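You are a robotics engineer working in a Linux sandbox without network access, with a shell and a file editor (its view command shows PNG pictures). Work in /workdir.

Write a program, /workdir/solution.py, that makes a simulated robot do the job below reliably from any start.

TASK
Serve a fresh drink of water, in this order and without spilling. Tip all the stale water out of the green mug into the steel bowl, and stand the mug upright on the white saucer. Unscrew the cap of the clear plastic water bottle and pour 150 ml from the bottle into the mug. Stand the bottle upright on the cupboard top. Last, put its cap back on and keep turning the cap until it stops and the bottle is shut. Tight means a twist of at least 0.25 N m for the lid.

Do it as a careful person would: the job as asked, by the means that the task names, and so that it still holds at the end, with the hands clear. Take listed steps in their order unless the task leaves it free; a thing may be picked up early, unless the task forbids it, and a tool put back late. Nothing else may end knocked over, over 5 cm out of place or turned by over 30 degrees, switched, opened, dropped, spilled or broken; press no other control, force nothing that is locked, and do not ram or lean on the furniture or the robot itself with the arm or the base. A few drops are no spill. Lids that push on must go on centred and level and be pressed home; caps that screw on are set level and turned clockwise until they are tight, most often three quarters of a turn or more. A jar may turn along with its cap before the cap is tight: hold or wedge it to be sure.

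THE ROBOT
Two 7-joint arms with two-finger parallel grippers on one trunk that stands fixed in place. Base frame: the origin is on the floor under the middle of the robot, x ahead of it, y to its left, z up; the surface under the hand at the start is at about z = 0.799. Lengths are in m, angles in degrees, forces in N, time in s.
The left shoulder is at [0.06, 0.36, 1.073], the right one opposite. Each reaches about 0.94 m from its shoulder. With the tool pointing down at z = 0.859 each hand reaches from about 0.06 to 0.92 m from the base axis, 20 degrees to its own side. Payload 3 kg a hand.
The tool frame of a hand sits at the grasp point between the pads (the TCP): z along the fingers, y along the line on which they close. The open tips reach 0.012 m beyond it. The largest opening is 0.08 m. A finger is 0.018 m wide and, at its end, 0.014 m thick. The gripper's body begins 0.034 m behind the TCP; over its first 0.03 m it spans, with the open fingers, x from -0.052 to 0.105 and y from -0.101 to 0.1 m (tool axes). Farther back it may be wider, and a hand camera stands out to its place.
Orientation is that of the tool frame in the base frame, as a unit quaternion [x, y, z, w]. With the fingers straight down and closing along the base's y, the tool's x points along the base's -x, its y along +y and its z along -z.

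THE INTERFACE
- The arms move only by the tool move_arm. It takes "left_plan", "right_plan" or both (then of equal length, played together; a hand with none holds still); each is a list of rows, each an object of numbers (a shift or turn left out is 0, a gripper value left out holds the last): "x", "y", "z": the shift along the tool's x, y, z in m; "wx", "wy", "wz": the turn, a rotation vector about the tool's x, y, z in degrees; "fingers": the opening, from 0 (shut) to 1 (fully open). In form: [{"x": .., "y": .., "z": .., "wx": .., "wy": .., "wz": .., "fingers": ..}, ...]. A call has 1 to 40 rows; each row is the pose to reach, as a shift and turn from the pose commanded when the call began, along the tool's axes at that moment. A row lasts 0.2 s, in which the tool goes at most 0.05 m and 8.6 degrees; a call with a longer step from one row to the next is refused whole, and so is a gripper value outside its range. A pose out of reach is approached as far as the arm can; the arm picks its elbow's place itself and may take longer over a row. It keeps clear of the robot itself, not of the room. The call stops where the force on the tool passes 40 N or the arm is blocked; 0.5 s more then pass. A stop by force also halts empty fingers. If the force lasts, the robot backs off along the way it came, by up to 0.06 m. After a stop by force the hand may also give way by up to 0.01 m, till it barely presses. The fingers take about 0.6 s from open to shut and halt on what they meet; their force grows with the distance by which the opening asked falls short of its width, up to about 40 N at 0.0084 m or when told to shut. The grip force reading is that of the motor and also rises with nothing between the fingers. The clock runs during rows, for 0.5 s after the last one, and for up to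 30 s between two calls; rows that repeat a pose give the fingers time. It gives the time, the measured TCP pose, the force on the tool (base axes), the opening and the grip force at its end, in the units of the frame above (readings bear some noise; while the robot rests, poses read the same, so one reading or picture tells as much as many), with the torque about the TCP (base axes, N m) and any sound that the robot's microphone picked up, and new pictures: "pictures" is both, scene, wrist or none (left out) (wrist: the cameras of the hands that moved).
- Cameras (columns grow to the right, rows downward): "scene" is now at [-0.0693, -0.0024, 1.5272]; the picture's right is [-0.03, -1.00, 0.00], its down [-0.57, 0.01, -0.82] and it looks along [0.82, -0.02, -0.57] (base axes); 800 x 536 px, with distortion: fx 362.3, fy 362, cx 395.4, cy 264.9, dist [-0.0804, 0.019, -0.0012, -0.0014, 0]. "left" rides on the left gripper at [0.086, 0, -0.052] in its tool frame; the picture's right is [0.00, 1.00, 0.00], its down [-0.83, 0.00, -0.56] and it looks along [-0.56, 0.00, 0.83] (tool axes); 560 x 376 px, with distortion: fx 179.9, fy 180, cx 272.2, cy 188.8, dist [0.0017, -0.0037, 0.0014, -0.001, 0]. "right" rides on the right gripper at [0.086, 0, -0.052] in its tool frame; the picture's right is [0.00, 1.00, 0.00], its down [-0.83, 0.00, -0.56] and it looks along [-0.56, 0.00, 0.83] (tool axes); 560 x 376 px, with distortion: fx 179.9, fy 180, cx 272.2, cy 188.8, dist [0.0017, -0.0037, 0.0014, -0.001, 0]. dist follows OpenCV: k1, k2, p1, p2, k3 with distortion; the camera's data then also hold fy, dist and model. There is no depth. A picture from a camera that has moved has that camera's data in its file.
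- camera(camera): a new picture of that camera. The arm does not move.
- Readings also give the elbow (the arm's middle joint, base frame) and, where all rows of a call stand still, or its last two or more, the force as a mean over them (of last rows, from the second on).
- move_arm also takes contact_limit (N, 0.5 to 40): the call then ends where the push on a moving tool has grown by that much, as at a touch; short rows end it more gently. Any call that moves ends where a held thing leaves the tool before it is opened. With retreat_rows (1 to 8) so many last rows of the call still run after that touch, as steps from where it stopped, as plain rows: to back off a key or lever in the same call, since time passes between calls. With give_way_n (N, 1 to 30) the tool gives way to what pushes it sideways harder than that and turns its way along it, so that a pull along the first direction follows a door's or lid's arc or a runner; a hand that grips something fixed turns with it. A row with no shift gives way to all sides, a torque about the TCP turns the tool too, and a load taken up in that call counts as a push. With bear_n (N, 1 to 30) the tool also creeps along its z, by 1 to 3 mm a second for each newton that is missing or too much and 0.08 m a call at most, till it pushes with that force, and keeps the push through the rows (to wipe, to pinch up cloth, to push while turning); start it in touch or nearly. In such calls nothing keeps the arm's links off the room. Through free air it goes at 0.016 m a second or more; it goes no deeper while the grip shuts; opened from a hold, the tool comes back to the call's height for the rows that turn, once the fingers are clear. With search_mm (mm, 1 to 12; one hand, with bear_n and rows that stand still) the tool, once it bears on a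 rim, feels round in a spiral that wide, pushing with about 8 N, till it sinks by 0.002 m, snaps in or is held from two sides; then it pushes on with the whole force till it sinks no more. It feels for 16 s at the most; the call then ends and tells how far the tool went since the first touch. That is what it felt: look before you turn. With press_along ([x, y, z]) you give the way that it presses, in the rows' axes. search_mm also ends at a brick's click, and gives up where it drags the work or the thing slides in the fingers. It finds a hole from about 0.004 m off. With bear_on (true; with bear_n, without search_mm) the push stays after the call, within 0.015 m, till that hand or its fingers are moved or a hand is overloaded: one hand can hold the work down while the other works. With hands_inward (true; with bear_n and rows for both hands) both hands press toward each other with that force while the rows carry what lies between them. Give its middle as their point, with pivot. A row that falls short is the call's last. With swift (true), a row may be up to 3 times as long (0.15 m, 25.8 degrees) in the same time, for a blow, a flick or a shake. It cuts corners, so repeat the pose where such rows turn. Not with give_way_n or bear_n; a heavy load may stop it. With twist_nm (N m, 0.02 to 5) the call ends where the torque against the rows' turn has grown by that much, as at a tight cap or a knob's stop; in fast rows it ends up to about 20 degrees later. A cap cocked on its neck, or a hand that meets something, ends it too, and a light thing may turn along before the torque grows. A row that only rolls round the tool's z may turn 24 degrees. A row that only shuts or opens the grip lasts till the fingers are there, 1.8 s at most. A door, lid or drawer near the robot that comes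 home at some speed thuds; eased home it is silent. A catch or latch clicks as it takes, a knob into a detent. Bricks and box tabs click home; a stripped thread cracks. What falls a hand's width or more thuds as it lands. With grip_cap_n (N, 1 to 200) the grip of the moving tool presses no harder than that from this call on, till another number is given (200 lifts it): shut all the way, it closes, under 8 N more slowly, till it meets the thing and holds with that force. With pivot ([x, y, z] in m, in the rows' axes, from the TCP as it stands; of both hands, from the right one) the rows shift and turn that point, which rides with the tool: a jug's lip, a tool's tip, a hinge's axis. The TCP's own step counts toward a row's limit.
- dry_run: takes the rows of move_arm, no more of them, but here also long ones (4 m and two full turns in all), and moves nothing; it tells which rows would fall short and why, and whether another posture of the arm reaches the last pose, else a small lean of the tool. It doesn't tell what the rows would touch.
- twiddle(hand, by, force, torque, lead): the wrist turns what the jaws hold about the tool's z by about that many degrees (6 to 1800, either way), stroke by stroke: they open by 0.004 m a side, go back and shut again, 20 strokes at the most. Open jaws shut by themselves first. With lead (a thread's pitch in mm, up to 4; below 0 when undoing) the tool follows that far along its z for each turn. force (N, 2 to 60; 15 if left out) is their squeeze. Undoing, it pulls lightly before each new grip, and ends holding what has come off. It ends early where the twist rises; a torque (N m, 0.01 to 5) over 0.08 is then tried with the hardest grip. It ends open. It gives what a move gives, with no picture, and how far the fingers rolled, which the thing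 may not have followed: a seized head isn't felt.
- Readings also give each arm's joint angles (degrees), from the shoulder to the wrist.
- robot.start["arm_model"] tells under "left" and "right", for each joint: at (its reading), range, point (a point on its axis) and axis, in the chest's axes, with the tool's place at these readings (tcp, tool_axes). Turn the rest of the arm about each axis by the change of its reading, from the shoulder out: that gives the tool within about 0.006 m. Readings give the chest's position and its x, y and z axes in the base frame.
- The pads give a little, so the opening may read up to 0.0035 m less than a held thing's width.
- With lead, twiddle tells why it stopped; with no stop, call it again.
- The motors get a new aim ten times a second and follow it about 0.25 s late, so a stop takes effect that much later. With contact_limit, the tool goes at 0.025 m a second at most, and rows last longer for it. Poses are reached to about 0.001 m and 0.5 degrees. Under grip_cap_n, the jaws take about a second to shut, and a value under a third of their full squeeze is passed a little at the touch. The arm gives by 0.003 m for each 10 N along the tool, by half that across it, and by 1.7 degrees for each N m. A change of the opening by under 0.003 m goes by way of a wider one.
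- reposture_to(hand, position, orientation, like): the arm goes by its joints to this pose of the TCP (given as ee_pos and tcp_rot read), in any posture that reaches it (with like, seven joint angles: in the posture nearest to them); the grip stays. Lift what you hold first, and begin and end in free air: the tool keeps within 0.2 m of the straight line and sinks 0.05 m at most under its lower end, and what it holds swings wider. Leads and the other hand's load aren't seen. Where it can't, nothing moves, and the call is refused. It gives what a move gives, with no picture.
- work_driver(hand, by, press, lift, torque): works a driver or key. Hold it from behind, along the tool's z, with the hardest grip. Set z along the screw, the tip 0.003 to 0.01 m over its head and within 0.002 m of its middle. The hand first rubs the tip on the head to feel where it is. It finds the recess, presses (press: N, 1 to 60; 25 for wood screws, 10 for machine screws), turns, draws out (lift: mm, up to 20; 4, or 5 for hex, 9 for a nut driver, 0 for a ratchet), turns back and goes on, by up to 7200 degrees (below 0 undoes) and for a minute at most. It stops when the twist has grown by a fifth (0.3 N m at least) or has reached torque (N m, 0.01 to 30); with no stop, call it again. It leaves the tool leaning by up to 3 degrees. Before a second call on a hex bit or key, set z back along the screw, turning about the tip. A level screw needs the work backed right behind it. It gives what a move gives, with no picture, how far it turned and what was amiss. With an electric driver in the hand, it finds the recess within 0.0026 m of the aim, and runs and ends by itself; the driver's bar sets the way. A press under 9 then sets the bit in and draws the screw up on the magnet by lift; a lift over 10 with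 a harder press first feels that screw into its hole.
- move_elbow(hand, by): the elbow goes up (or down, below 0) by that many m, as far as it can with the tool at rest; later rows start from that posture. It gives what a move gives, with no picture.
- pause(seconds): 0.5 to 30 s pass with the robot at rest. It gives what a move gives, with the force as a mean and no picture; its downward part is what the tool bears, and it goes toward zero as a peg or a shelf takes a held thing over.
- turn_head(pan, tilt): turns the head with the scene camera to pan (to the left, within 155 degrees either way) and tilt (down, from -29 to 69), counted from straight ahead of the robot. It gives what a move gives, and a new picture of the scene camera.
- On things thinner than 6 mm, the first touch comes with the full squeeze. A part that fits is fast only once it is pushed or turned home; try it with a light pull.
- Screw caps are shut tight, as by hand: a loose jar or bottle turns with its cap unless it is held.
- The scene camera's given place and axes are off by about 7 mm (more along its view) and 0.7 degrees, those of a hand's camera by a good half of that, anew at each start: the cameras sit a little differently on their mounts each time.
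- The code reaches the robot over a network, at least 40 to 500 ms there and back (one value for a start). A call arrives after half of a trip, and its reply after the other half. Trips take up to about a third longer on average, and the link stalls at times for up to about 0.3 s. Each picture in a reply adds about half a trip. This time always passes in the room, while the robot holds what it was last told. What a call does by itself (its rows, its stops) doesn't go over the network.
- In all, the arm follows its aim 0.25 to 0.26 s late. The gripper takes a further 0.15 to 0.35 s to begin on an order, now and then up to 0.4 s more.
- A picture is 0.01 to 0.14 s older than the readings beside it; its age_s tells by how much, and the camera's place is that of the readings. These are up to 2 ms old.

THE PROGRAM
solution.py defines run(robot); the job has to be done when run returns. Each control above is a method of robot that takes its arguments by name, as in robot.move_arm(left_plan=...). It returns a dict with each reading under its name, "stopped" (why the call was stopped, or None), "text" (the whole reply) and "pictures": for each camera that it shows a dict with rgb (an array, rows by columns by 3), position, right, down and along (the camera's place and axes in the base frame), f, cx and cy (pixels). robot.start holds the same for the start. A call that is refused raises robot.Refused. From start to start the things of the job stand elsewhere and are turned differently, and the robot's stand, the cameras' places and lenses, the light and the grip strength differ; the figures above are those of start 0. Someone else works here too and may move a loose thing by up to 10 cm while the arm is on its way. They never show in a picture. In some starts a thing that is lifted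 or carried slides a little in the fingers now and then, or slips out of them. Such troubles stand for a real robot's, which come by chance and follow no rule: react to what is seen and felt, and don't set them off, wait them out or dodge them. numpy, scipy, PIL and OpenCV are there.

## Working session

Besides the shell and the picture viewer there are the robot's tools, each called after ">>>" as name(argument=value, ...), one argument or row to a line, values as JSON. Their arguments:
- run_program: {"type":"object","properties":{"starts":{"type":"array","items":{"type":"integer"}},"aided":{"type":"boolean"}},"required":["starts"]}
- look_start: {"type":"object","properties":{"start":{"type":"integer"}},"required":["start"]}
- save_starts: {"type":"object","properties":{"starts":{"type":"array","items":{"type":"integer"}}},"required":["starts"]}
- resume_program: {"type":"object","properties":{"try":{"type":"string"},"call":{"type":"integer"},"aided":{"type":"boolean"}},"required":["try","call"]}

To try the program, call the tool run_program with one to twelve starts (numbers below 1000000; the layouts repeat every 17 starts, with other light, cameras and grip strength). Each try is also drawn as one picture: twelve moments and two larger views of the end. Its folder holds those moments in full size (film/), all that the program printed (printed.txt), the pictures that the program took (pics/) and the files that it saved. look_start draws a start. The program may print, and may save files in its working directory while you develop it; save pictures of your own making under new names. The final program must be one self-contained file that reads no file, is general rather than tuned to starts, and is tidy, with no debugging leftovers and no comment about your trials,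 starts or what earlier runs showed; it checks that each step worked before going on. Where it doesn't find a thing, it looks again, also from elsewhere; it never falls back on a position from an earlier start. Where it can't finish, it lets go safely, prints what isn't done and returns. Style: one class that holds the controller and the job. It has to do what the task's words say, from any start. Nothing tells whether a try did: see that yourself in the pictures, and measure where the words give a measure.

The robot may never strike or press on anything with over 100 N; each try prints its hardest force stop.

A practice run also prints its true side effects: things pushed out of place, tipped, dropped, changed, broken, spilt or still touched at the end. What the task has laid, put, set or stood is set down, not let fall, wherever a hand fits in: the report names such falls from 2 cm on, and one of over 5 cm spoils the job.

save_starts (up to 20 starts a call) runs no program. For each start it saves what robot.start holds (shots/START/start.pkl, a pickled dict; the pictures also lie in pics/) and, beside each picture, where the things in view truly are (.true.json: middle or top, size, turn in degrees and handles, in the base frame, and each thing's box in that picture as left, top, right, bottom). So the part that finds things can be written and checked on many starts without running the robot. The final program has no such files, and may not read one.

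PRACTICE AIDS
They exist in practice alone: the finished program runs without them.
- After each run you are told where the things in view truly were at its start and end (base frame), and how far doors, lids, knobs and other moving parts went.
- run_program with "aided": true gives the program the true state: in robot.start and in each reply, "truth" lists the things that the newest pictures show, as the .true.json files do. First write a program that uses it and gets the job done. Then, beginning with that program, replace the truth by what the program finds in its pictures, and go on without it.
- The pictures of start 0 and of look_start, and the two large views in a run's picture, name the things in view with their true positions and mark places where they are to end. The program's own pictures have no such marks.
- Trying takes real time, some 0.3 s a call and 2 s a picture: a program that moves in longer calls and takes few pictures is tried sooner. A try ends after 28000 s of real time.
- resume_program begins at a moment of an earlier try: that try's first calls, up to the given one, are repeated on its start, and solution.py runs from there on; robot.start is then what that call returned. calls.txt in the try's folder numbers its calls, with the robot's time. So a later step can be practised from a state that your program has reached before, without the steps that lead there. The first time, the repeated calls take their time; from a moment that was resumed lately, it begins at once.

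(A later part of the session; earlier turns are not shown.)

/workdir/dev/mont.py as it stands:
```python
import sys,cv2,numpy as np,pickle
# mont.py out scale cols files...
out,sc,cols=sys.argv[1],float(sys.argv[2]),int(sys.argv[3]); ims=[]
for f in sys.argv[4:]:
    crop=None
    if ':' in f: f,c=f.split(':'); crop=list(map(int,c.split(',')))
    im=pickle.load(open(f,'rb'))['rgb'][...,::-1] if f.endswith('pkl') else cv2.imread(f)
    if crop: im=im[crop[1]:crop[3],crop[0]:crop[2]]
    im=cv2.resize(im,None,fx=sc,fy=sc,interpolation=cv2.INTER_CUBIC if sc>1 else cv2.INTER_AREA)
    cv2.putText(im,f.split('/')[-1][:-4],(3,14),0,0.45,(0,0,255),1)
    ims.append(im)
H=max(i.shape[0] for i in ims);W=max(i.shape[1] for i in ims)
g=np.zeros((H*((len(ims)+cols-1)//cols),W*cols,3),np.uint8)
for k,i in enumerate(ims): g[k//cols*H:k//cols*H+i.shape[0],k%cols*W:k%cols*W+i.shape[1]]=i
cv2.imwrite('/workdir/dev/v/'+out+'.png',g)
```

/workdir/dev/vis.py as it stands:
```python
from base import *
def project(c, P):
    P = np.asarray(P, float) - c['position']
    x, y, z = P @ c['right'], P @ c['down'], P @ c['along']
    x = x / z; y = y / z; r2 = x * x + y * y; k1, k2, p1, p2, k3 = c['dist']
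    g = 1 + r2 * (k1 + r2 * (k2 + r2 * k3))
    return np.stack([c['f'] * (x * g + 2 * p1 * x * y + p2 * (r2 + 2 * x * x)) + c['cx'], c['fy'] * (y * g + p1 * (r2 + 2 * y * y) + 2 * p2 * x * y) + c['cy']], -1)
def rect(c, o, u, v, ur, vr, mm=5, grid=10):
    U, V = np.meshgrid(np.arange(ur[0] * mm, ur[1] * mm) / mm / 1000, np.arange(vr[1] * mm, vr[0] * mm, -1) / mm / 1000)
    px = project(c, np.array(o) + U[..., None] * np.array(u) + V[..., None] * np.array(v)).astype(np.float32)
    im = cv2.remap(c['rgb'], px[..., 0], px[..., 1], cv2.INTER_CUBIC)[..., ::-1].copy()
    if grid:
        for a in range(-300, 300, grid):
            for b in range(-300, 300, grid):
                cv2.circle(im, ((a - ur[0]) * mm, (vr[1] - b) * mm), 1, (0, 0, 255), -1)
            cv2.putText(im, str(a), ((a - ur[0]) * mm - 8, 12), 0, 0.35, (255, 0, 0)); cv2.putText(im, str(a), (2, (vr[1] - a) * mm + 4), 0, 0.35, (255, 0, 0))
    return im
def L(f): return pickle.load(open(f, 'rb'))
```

View /workdir/dev/v/a.png

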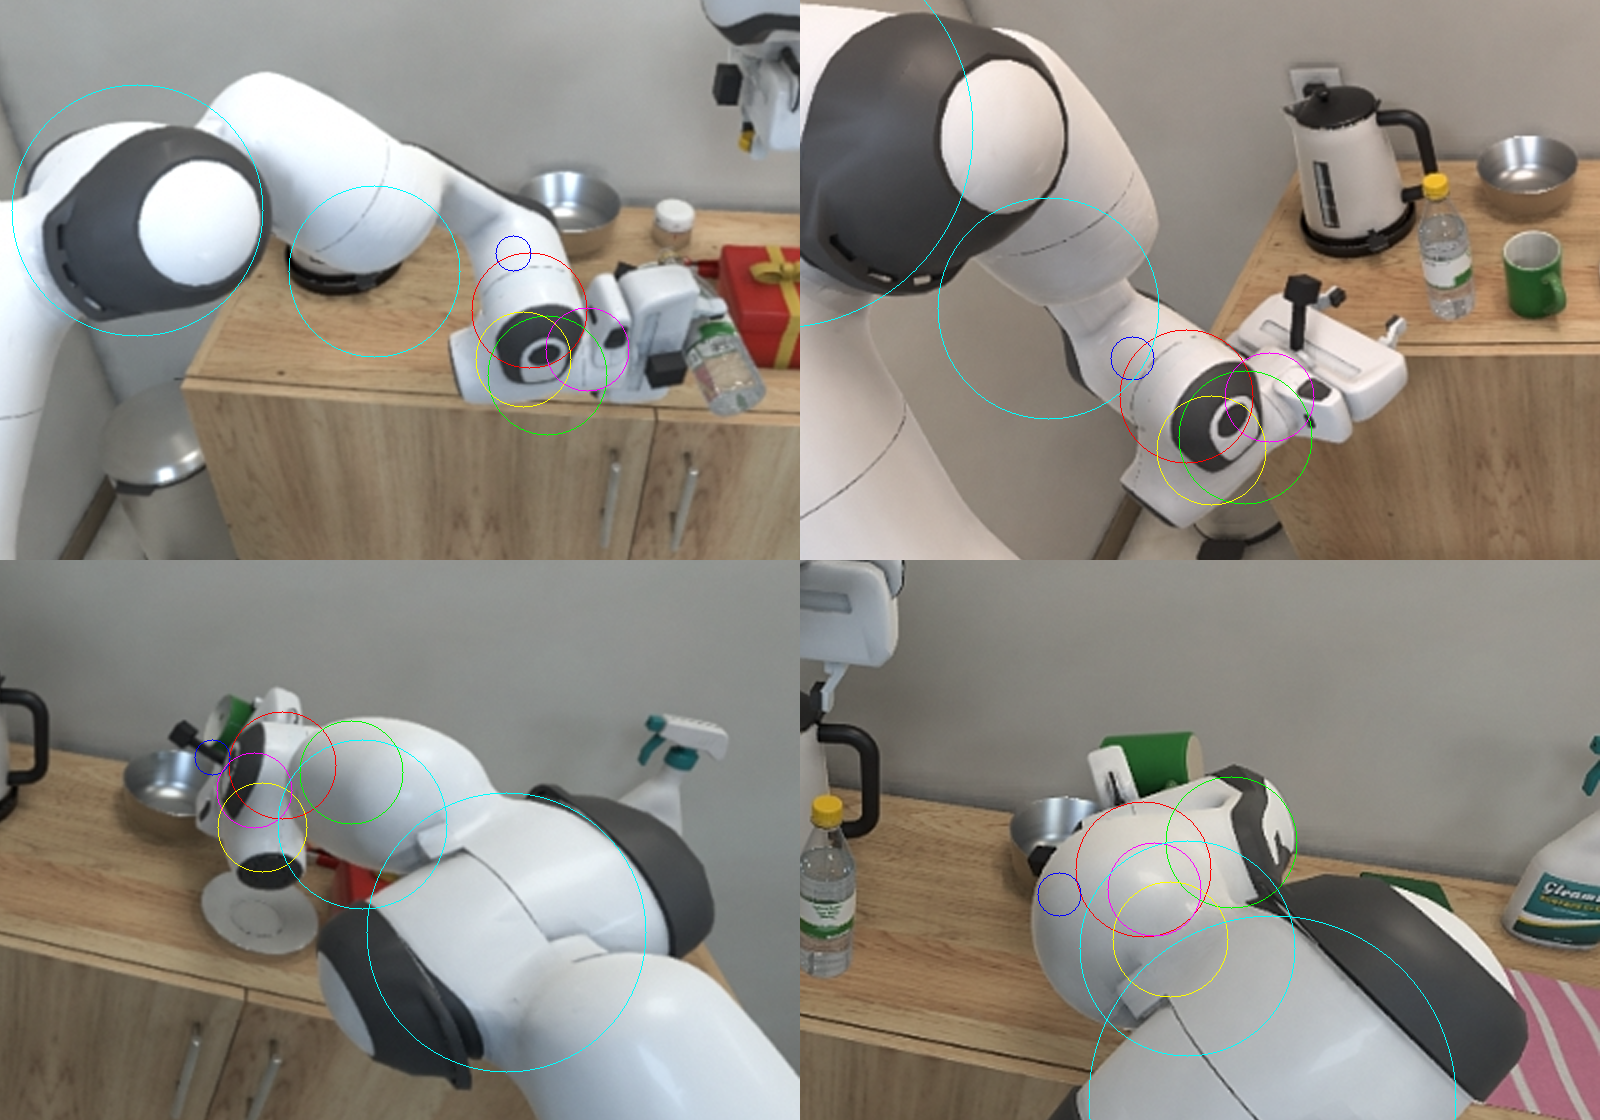

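```bash
cd /workdir/dev
python3 -c "
from vis import *
ims=[]
for s in [0,3,6,9,12,15]:
    d=L(f'../shots/{s}/start.pkl')
    row=[]
    for c in ['left','right']:
        p=d['pictures'][c]; print(s,c,p['f'],p['cx'],p['cy'],p['dist'])
        row+= [cv2.resize(p['rgb'][230:310,a:a+90,::-1],None,fx=3.2,fy=3.2,interpolation=cv2.INTER_CUBIC) for a in (135,320)]
    ims.append(np.hstack(row))
cv2.imwrite('v/a.png',np.vstack(ims[:4]))
"
```

```text
0 left 179.9 272.2 188.8 [ 0.0017 -0.0037  0.0014 -0.001   0.    ]
0 right 179.9 272.2 188.8 [ 0.0017 -0.0037  0.0014 -0.001   0.    ]
3 left 179.9 272.2 188.8 [ 0.0017 -0.0037  0.0014 -0.001   0.    ]
3 right 179.9 272.2 188.8 [ 0.0017 -0.0037  0.0014 -0.001   0.    ]
6 left 179.9 272.2 188.8 [ 0.0017 -0.0037  0.0014 -0.001   0.    ]
6 right 179.9 272.2 188.8 [ 0.0017 -0.0037  0.0014 -0.001   0.    ]
9 left 179.9 272.2 188.8 [ 0.0017 -0.0037  0.0014 -0.001   0.    ]
9 right 179.9 272.2 188.8 [ 0.0017 -0.0037  0.0014 -0.001   0.    ]
12 left 179.9 272.2 188.8 [ 0.0017 -0.0037  0.0014 -0.001   0.    ]
12 right 179.9 272.2 188.8 [ 0.0017 -0.0037  0.0014 -0.001   0.    ]
15 left 179.9 272.2 188.8 [ 0.0017 -0.0037  0.0014 -0.001   0.    ]
15 right 179.9 272.2 188.8 [ 0.0017 -0.0037  0.0014 -0.001   0.    ]
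```

View /workdir/dev/v/a.png

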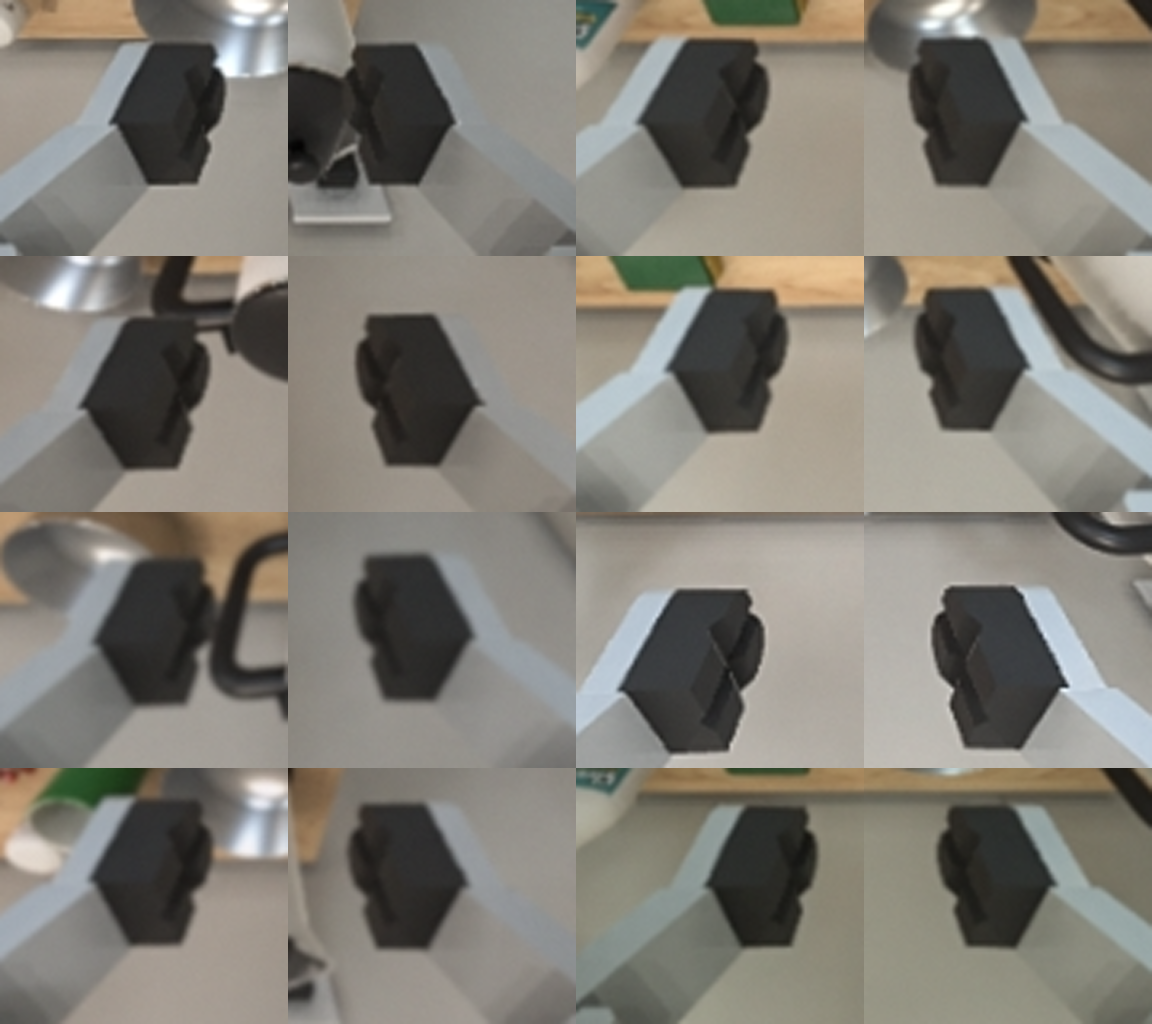

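```bash
cd /workdir; ls; ls dev; cat dev/base.py
```

```text
dev
pics
runs
shots
solution.py
start0
base.py
e1.py
e2.py
e3.py
e4.py
k1.py
mont.py
v
vis.py
import math, pickle, time
import numpy as np
import cv2
from scipy.spatial.transform import Rotation as Rot

UP = np.array([0.0, 0.0, 1.0])

def unit(v):
    v = np.asarray(v, float)
    return v / np.linalg.norm(v)

def rot(axis, deg):
    return Rot.from_rotvec(unit(axis) * math.radians(deg)).as_matrix()

def frame(z, x):
    z = unit(z); x = unit(np.asarray(x, float) - z * np.dot(x, z))
    return np.column_stack([x, np.cross(z, x), z])

def side(yaw, pitch=0.0, roll=0.0):
    """tool pointing along yaw, pitched down, camera on top"""
    return rot(UP, yaw) @ rot([0, 1, 0], pitch) @ frame([1, 0, 0], UP) @ rot(UP, roll)

def down(yaw):
    return rot(UP, yaw) @ frame(-UP, [-1, 0, 0])

class Chain:
    def __init__(s, m, chest):
        s.at = np.radians(m['at']); s.ax = np.array([unit(a) for a in m['axis']])
        s.pt = np.array(m['point']) + chest; s.tcp = np.array(m['tcp']) + chest
        s.R0 = Rot.from_matrix(np.array(m['tool_axes']).T).as_matrix()
        s.lim = np.radians(m['range'])
        s.K = np.array([[[0, -a[2], a[1]], [a[2], 0, -a[0]], [-a[1], a[0], 0]] for a in s.ax]); s.K2 = s.K @ s.K
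    def fk(s, q):
        d = q - s.at
        Rs = np.eye(3) + np.sin(d)[:, None, None] * s.K + (1 - np.cos(d))[:, None, None] * s.K2
        R = np.eye(3); t = np.zeros(3); A = np.empty((7, 3)); P = np.empty((7, 3))
        for i in range(7):
            A[i] = R @ s.ax[i]; P[i] = R @ s.pt[i] + t
            R = R @ Rs[i]; t = P[i] - R @ s.pt[i]
        return R @ s.tcp + t, R @ s.R0, A, P
    def ik(s, p, R, q, it=60, margin=0.05):
        q = q.copy()
        for _ in range(it):
            pp, RR, A, P = s.fk(q)
            e = np.r_[p - pp, 0.3 * Rot.from_matrix(R @ RR.T).as_rotvec()]
            n = np.linalg.norm(e)
            if n < 1e-4: return q
            J = np.vstack([np.cross(A, pp - P).T, 0.3 * A.T])
            dq = J.T @ np.linalg.solve(J @ J.T + (1e-5 + 0.05 * n * n) * np.eye(6), e)
            q = np.clip(q + dq * min(1, 0.5 / np.abs(dq).max()), s.lim[:, 0] + margin, s.lim[:, 1] - margin)
        return None

class Bot:
    def __init__(s, robot):
        s.r = robot; s.last = robot.start; s.cmd = {}
        for h in ('left', 'right'): s.cmd[h] = s.pose(h)
    def pose(s, h):
        return np.array(s.last[h + '_ee_pos']), Rot.from_quat(s.last[h + '_tcp_rot']).as_matrix()
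    def q(s, h): return np.array(s.last[h + '_joint angles'])
    def rows(s, h, pts, step=0.03, turn=6.0):
        out = []; p0, R0 = s.cmd[h]
        for p, R in pts:
            p = np.asarray(p, float)
            rv = Rot.from_matrix(R0.T @ R).as_rotvec()
            n = max(1, math.ceil(np.linalg.norm(p - p0) / step), math.ceil(np.degrees(np.linalg.norm(rv)) / turn))
            out += [(p0 + (p - p0) * k / n, R0 @ Rot.from_rotvec(rv * k / n).as_matrix()) for k in range(1, n + 1)]
            p0, R0 = p, R
        return out
    def plan(s, h, rows, fingers=None):
        p0, R0 = s.cmd[h]; pl = []
        for p, R in rows:
            d = R0.T @ (p - p0); w = np.degrees(Rot.from_matrix(R0.T @ R).as_rotvec())
            row = dict(zip(('x', 'y', 'z', 'wx', 'wy', 'wz'), map(float, np.r_[d, w])))
            if fingers is not None: row['fingers'] = fingers
            pl.append(row)
        return pl
    def go(s, h, pts, step=0.03, turn=6.0, fingers=None, chunk=20, log=None, **kw):
        rows = s.rows(h, pts, step, turn)
        while rows:
            part, rows = rows[:chunk], rows[chunk:]
            s.last = s.r.move_arm(**{h + '_plan': s.plan(h, part, fingers)}, **kw)
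            if log is not None: log.append((h, part[-1], s.q(h), s.pose(h)))
            if s.last['stopped']:
                print('STOP', s.last['stopped']); s.cmd[h] = s.pose(h); return False
            s.cmd[h] = part[-1]
        return True
    def grip(s, h, f, **kw):
        s.last = s.r.move_arm(**{h + '_plan': [{'fingers': f}]}, **kw)
        return s.last[h + '_gripper_width']
    def repo(s, h, p, R, like=None):
        kw = {} if like is None else {'like': [float(v) for v in like]}
        s.last = s.r.reposture_to(hand=h, position=[float(v) for v in p], orientation=[float(v) for v in Rot.from_matrix(R).as_quat()], **kw)
        s.cmd[h] = (np.array(p, float), R)
        return s.last
    def show(s, h, tag=''):
        L = s.last; p, R = s.pose(h)
        print(tag, h, 't', L['t'], 'p', p, 'err', np.round((p - s.cmd[h][0]) * 1000, 1), round(np.degrees(Rot.from_matrix(R.T @ s.cmd[h][1]).magnitude()), 2), 'q', L[h + '_joint angles'], 'F', L[h + '_contact_force'], 'T', L[h + '_ft_torque'], 'w', L[h + '_gripper_width'], L[h + '_grip_force'])
    def snap(s, cam, name):
        r = s.r.camera(camera=cam)
        d = dict(r['pictures'][cam]); d['truth'] = r.get('truth')
        d['pose'] = {h: s.pose(h) for h in ('left', 'right')}; d['width'] = {h: s.last[h + '_gripper_width'] for h in ('left', 'right')}
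        pickle.dump(d, open(name + '.pkl', 'wb'))
        return r
def truth(r):
    T = r['truth']
    if isinstance(T, dict): T = T.get('things', T)
    return {t['name']: t for t in T}
def weigh(b, h, s, tag=''):
    b.last = b.r.pause(seconds=s)
    print('  weigh', tag, b.last['t'], b.last[h + '_mean force'], 'T', b.last[h + '_ft_torque'], 'w', b.last[h + '_gripper_width'], b.last[h + '_grip_force'], b.last.get('sound', ''))
    return b.last[h + '_mean force'][2]
def tru(b, names, cam='scene', name='x'):
    r = b.snap(cam, name); T = truth(r)
    for n in names: print('  TRUE', name, {k: v for k, v in T.get(n, {}).items() if k not in ('box', 'size')})
    return T
def mug_axis(T):
    y = math.radians(T['mug']['yaw']); h = np.array([math.cos(y), math.sin(y), 0])
    o = np.array(T['mug']['centre']) - 0.019 * h; o[2] = T['mug']['foot_top_z'][0]
    return o, h, T['mug']['yaw']
class Timed:
    def __init__(s, r): s._r = r; s._t = time.time(); s._s = 0; s._log = open('timing.txt', 'w')
    def __getattr__(s, n):
        f = getattr(s._r, n)
        if not callable(f) or n == 'Refused': return f
        def g(**kw):
            t = time.time(); r = f(**kw); ts = r.get('t', s._s)
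            s._log.write('%s wall %.1f sim %.1f\n' % (n, time.time() - t, ts - s._s)); s._log.flush(); s._s = ts
            return r
        return g
def servo(b, h, p, R, n=3, **kw):
    for k in range(n):
        b.cmd[h] = b.pose(h)
        if k and np.linalg.norm(b.cmd[h][0] - p) < 0.0004: break
        b.go(h, [(p, R)], **kw)
```

```bash
cd /workdir; cat dev/vis.py dev/mont.py; cat dev/e4.py; ls runs/*; cat shots/0/pics/000_scene.true.json | head -80
```

```text
from base import *
def project(c, P):
    P = np.asarray(P, float) - c['position']
    x, y, z = P @ c['right'], P @ c['down'], P @ c['along']
    x = x / z; y = y / z; r2 = x * x + y * y; k1, k2, p1, p2, k3 = c['dist']
    g = 1 + r2 * (k1 + r2 * (k2 + r2 * k3))
    return np.stack([c['f'] * (x * g + 2 * p1 * x * y + p2 * (r2 + 2 * x * x)) + c['cx'], c['fy'] * (y * g + p1 * (r2 + 2 * y * y) + 2 * p2 * x * y) + c['cy']], -1)
def rect(c, o, u, v, ur, vr, mm=5, grid=10):
    U, V = np.meshgrid(np.arange(ur[0] * mm, ur[1] * mm) / mm / 1000, np.arange(vr[1] * mm, vr[0] * mm, -1) / mm / 1000)
    px = project(c, np.array(o) + U[..., None] * np.array(u) + V[..., None] * np.array(v)).astype(np.float32)
    im = cv2.remap(c['rgb'], px[..., 0], px[..., 1], cv2.INTER_CUBIC)[..., ::-1].copy()
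    if grid:
        for a in range(-300, 300, grid):
            for b in range(-300, 300, grid):
                cv2.circle(im, ((a - ur[0]) * mm, (vr[1] - b) * mm), 1, (0, 0, 255), -1)
            cv2.putText(im, str(a), ((a - ur[0]) * mm - 8, 12), 0, 0.35, (255, 0, 0)); cv2.putText(im, str(a), (2, (vr[1] - a) * mm + 4), 0, 0.35, (255, 0, 0))
    return im
def L(f): return pickle.load(open(f, 'rb'))
import sys,cv2,numpy as np,pickle
# mont.py out scale cols files...
out,sc,cols=sys.argv[1],float(sys.argv[2]),int(sys.argv[3]); ims=[]
for f in sys.argv[4:]:
    crop=None
    if ':' in f: f,c=f.split(':'); crop=list(map(int,c.split(',')))
    im=pickle.load(open(f,'rb'))['rgb'][...,::-1] if f.endswith('pkl') else cv2.imread(f)
    if crop: im=im[crop[1]:crop[3],crop[0]:crop[2]]
    im=cv2.resize(im,None,fx=sc,fy=sc,interpolation=cv2.INTER_CUBIC if sc>1 else cv2.INTER_AREA)
    cv2.putText(im,f.split('/')[-1][:-4],(3,14),0,0.45,(0,0,255),1)
    ims.append(im)
H=max(i.shape[0] for i in ims);W=max(i.shape[1] for i in ims)
g=np.zeros((H*((len(ims)+cols-1)//cols),W*cols,3),np.uint8)
for k,i in enumerate(ims): g[k//cols*H:k//cols*H+i.shape[0],k%cols*W:k%cols*W+i.shape[1]]=i
cv2.imwrite('/workdir/dev/v/'+out+'.png',g)
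def run(robot):
    robot.start = robot.pause(seconds=0.5)
    robot = Timed(robot)
    b = Bot(robot)
    np.set_printoptions(precision=4, suppress=True, linewidth=200)
    p0, R0 = b.pose('right'); R = frame(-UP, R0[:, 0])
    c = np.array([0.6384, 0.0797, 1.032])
    for dx in (0, 0.001, 0.002, -0.002):
        servo(b, 'right', c + [dx, 0, 0], R); b.cmd['right'] = b.pose('right')
        b.go('right', [(b.cmd['right'][0] - 0.016 * UP, b.cmd['right'][1])], step=0.002, contact_limit=4); b.show('right', 'touch %g' % dx)
        weigh(b, 'right', 1); tru(b, ['lid', 'water bottle'], 'right', 'touch%g' % dx)
        b.go('right', [(b.cmd['right'][0] + 0.01 * UP, b.cmd['right'][1])], step=0.005)
    servo(b, 'right', c + [0.002, 0.003, -0.003], R)
    r = robot.move_arm(right_plan=[{}] * 5, bear_n=8, search_mm=6); b.last = r; print(r['text'][-400:]); b.cmd['right'] = b.pose('right'); b.show('right', 'search'); tru(b, ['lid', 'water bottle'], 'right', 'search')
    for k in range(3):
        r = robot.move_arm(right_plan=[{'wz': 10.0 * i} for i in range(1, 10)], bear_n=6, twist_nm=0.4); b.last = r; print(r['stopped'], r.get('heard')); b.show('right', 'turn'); tru(b, ['lid'], 'scene', 'turn')
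    b.cmd['right'] = b.pose('right'); p, R = b.cmd['right']
    b.go('right', [(p + 0.006 * UP, R)], step=0.001, contact_limit=10); b.show('right', 'pull'); weigh(b, 'right', 1); tru(b, ['lid'], 'scene', 'pull')
    servo(b, 'right', p, R, 1)
    r = robot.twiddle(hand='right', by=720, force=30, lead=3, torque=0.5); b.last = r; print(r['text'][-150:]); b.cmd['right'] = b.pose('right'); b.show('right'); b.show('left'); tru(b, ['water bottle', 'lid'], 'right', 'tw')
    b.grip('right', 0)
    r = robot.move_arm(right_plan=[{'wz': 1.5 * i} for i in range(1, 20)], twist_nm=0.45); b.last = r; print(r['stopped'], r.get('heard')); b.show('right', 'twist'); b.show('left'); tru(b, ['water bottle', 'lid'], 'right', 'tw2')
    weigh(b, 'right', 1)
runs/002_start0:
bottle1.pkl
bottle2.pkl
bowl1.pkl
calls.txt
cap1.pkl
film
film.png
log.pkl
mug1.pkl
pics
printed.txt
saucer1.pkl
scene1.pkl
scene2.pkl
solution.py

runs/003_start1:
bdown.pkl
blifted.pkl
calls.txt
capup.pkl
capups.pkl
film
film.png
gripped.pkl
lifted.pkl
oncap.pkl
overcap.pkl
pics
placed.pkl
printed.txt
solution.py
tw0.pkl

runs/003_start11:
at.pkl
calls.txt
empty.pkl
film
film.png
gripped.pkl
lifted.pkl
pics
placed.pkl
pour115.pkl
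pour70.pkl
pourw115.pkl
pourw70.pkl
pre.pkl
printed.txt
solution.py

runs/003_start4:
calls.txt
empty.pkl
film
film.png
gripped.pkl
lifted.pkl
pics
placed.pkl
pour115.pkl
pour70.pkl
pourw115.pkl
pourw70.pkl
pre.pkl
printed.txt
solution.py

runs/004_start1:
calls.txt
film
film.png
l1.pkl
lifted.pkl
over.pkl
over2.pkl
p72.pkl
p78.pkl
pend.pkl
pendl.pkl
pics
printed.txt
s0.pkl
s1.pkl
solution.py
touch.pkl
tw.pkl
tw0.pkl
tw1.pkl
v0.pkl
v1.pkl

runs/005_start1:
calls.txt
film
film.png
pics
printed.txt
pull.pkl
search.pkl
solution.py
timing.txt
touch-0.002.pkl
touch0.001.pkl
touch0.002.pkl
touch0.pkl
turn.pkl
tw.pkl
tw2.pkl
{"time_s": 0.0, "things": [{"name": "mug", "centre": [0.637, 0.049, 0.847], "size": [0.116, 0.078, 0.095], "yaw": -147.0, "tilt": 0, "foot_top_z": [0.8, 0.895], "handles": [[0.592, 0.019, 0.855]], "box": [351, 295, 383, 340]}, {"name": "steel bowl", "centre": [0.895, 0.079, 0.835], "size": [0.164, 0.16, 0.071], "yaw": 164.0, "tilt": 0, "foot_top_z": [0.8, 0.871], "box": [338, 248, 389, 288]}, {"name": "saucer", "centre": [0.691, -0.108, 0.81], "size": [0.15, 0.148, 0.02], "yaw": -90.0, "tilt": 0, "foot_top_z": [0.8, 0.82], "box": [400, 298, 452, 334]}, {"name": "water bottle", "centre": [0.645, 0.173, 0.906], "size": [0.064, 0.064, 0.213], "yaw": 3.0, "tilt": 0, "foot_top_z": [0.8, 1.013], "box": [309, 275, 338, 340]}, {"name": "cupboard top", "top": [0.791, -0.1, 0.8], "size": [1.19, 0.42], "yaw": -90.0}, {"name": "lid", "centre": [0.645, 0.173, 1.01], "size": [0.032, 0.032, 0.013], "yaw": 3.0, "tilt": 0, "foot_top_z": [1.003, 1.016], "box": [311, 267, 324, 278]}, {"name": "kettle lid", "centre": [0.832, 0.344, 1.015], "handles": [[0.831, 0.36, 1.038]], "moves": "turns", "axis": [1.0, 0.0, 0.0], "pivot": [0.831, 0.286, 1.015], "now": -0.0, "shut_open": [0.0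, 82.0], "box": [248, 223, 291, 245]}, {"name": "kettle switch", "centre": [0.735, 0.292, 0.838], "handles": [[0.73, 0.29, 0.842]], "moves": "turns", "axis": [0.5, -0.87, 0.0], "pivot": [0.768, 0.312, 0.838], "now": 0.0, "shut_open": [0.0, 14.0], "box": [284, 294, 294, 307]}, {"name": "box lid", "centre": [0.711, -0.27, 0.897], "size": [0.139, 0.139, 0.052], "yaw": -90.0, "tilt": 0, "foot_top_z": [0.871, 0.923], "box": [455, 274, 515, 314]}, {"name": "kettle", "centre": [0.831, 0.316, 0.914], "size": [0.219, 0.156, 0.196], "yaw": -90.0, "tilt": 0, "foot_top_z": [0.816, 1.012], "handles": [[0.831, 0.223, 0.929]], "box": [240, 228, 320, 303]}, {"name": "gift box", "centre": [0.711, -0.27, 0.848], "size": [0.131, 0.131, 0.097], "yaw": -90.0, "tilt": 0, "foot_top_z": [0.8, 0.897], "box": [454, 289, 510, 331]}, {"name": "kettle base", "centre": [0.831, 0.348, 0.811], "size": [0.179, 0.179, 0.023], "yaw": -90.0, "tilt": 0, "foot_top_z": [0.8, 0.823], "box": [250, 281, 308, 309]}]}
```

```bash
cd /workdir/dev; python3 mont.py ov 0.9 2 ../shots/{0,7,9,12}/pics/000_scene.png; python3 mont.py ovh 0.9 3 ../shots/{0,7,9}/pics/000_left.png ../shots/{0,7,9}/pics/000_right.png; python3 - <<'E'
import json,math
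for s in range(17):
    T={t['name']:t for t in json.load(open(f'/workdir/shots/{s}/pics/000_scene.true.json'))['things']}
    m=T['mug'];y=math.radians(m['yaw'])
    ax=(m['centre'][0]-.019*math.cos(y),m['centre'][1]-.019*math.sin(y))
    print(s,'cup',T['cupboard top']['top'][:2],'mug %.3f %.3f yaw %4d'%(*ax,m['yaw']),'bowl',T['steel bowl']['centre'][:2],'sau',T['saucer']['centre'][:2],'bot',T['water bottle']['centre'][:2],'ket',T['kettle base']['centre'][:2],T['kettle']['yaw'],'box',T['gift box']['centre'][:2], [n for n in T if n not in ('mug','steel bowl','saucer','water bottle','cupboard top','lid','kettle lid','kettle switch','box lid','kettle','gift box','kettle base')])
E
```

```text
0 cup [0.791, -0.1] mug 0.653 0.059 yaw -147 bowl [0.895, 0.079] sau [0.691, -0.108] bot [0.645, 0.173] ket [0.831, 0.348] -90.0 box [0.711, -0.27] []Traceback (most recent call last):
  File "<stdin>", line 6, in <module>
KeyError: 'kettle base'
```

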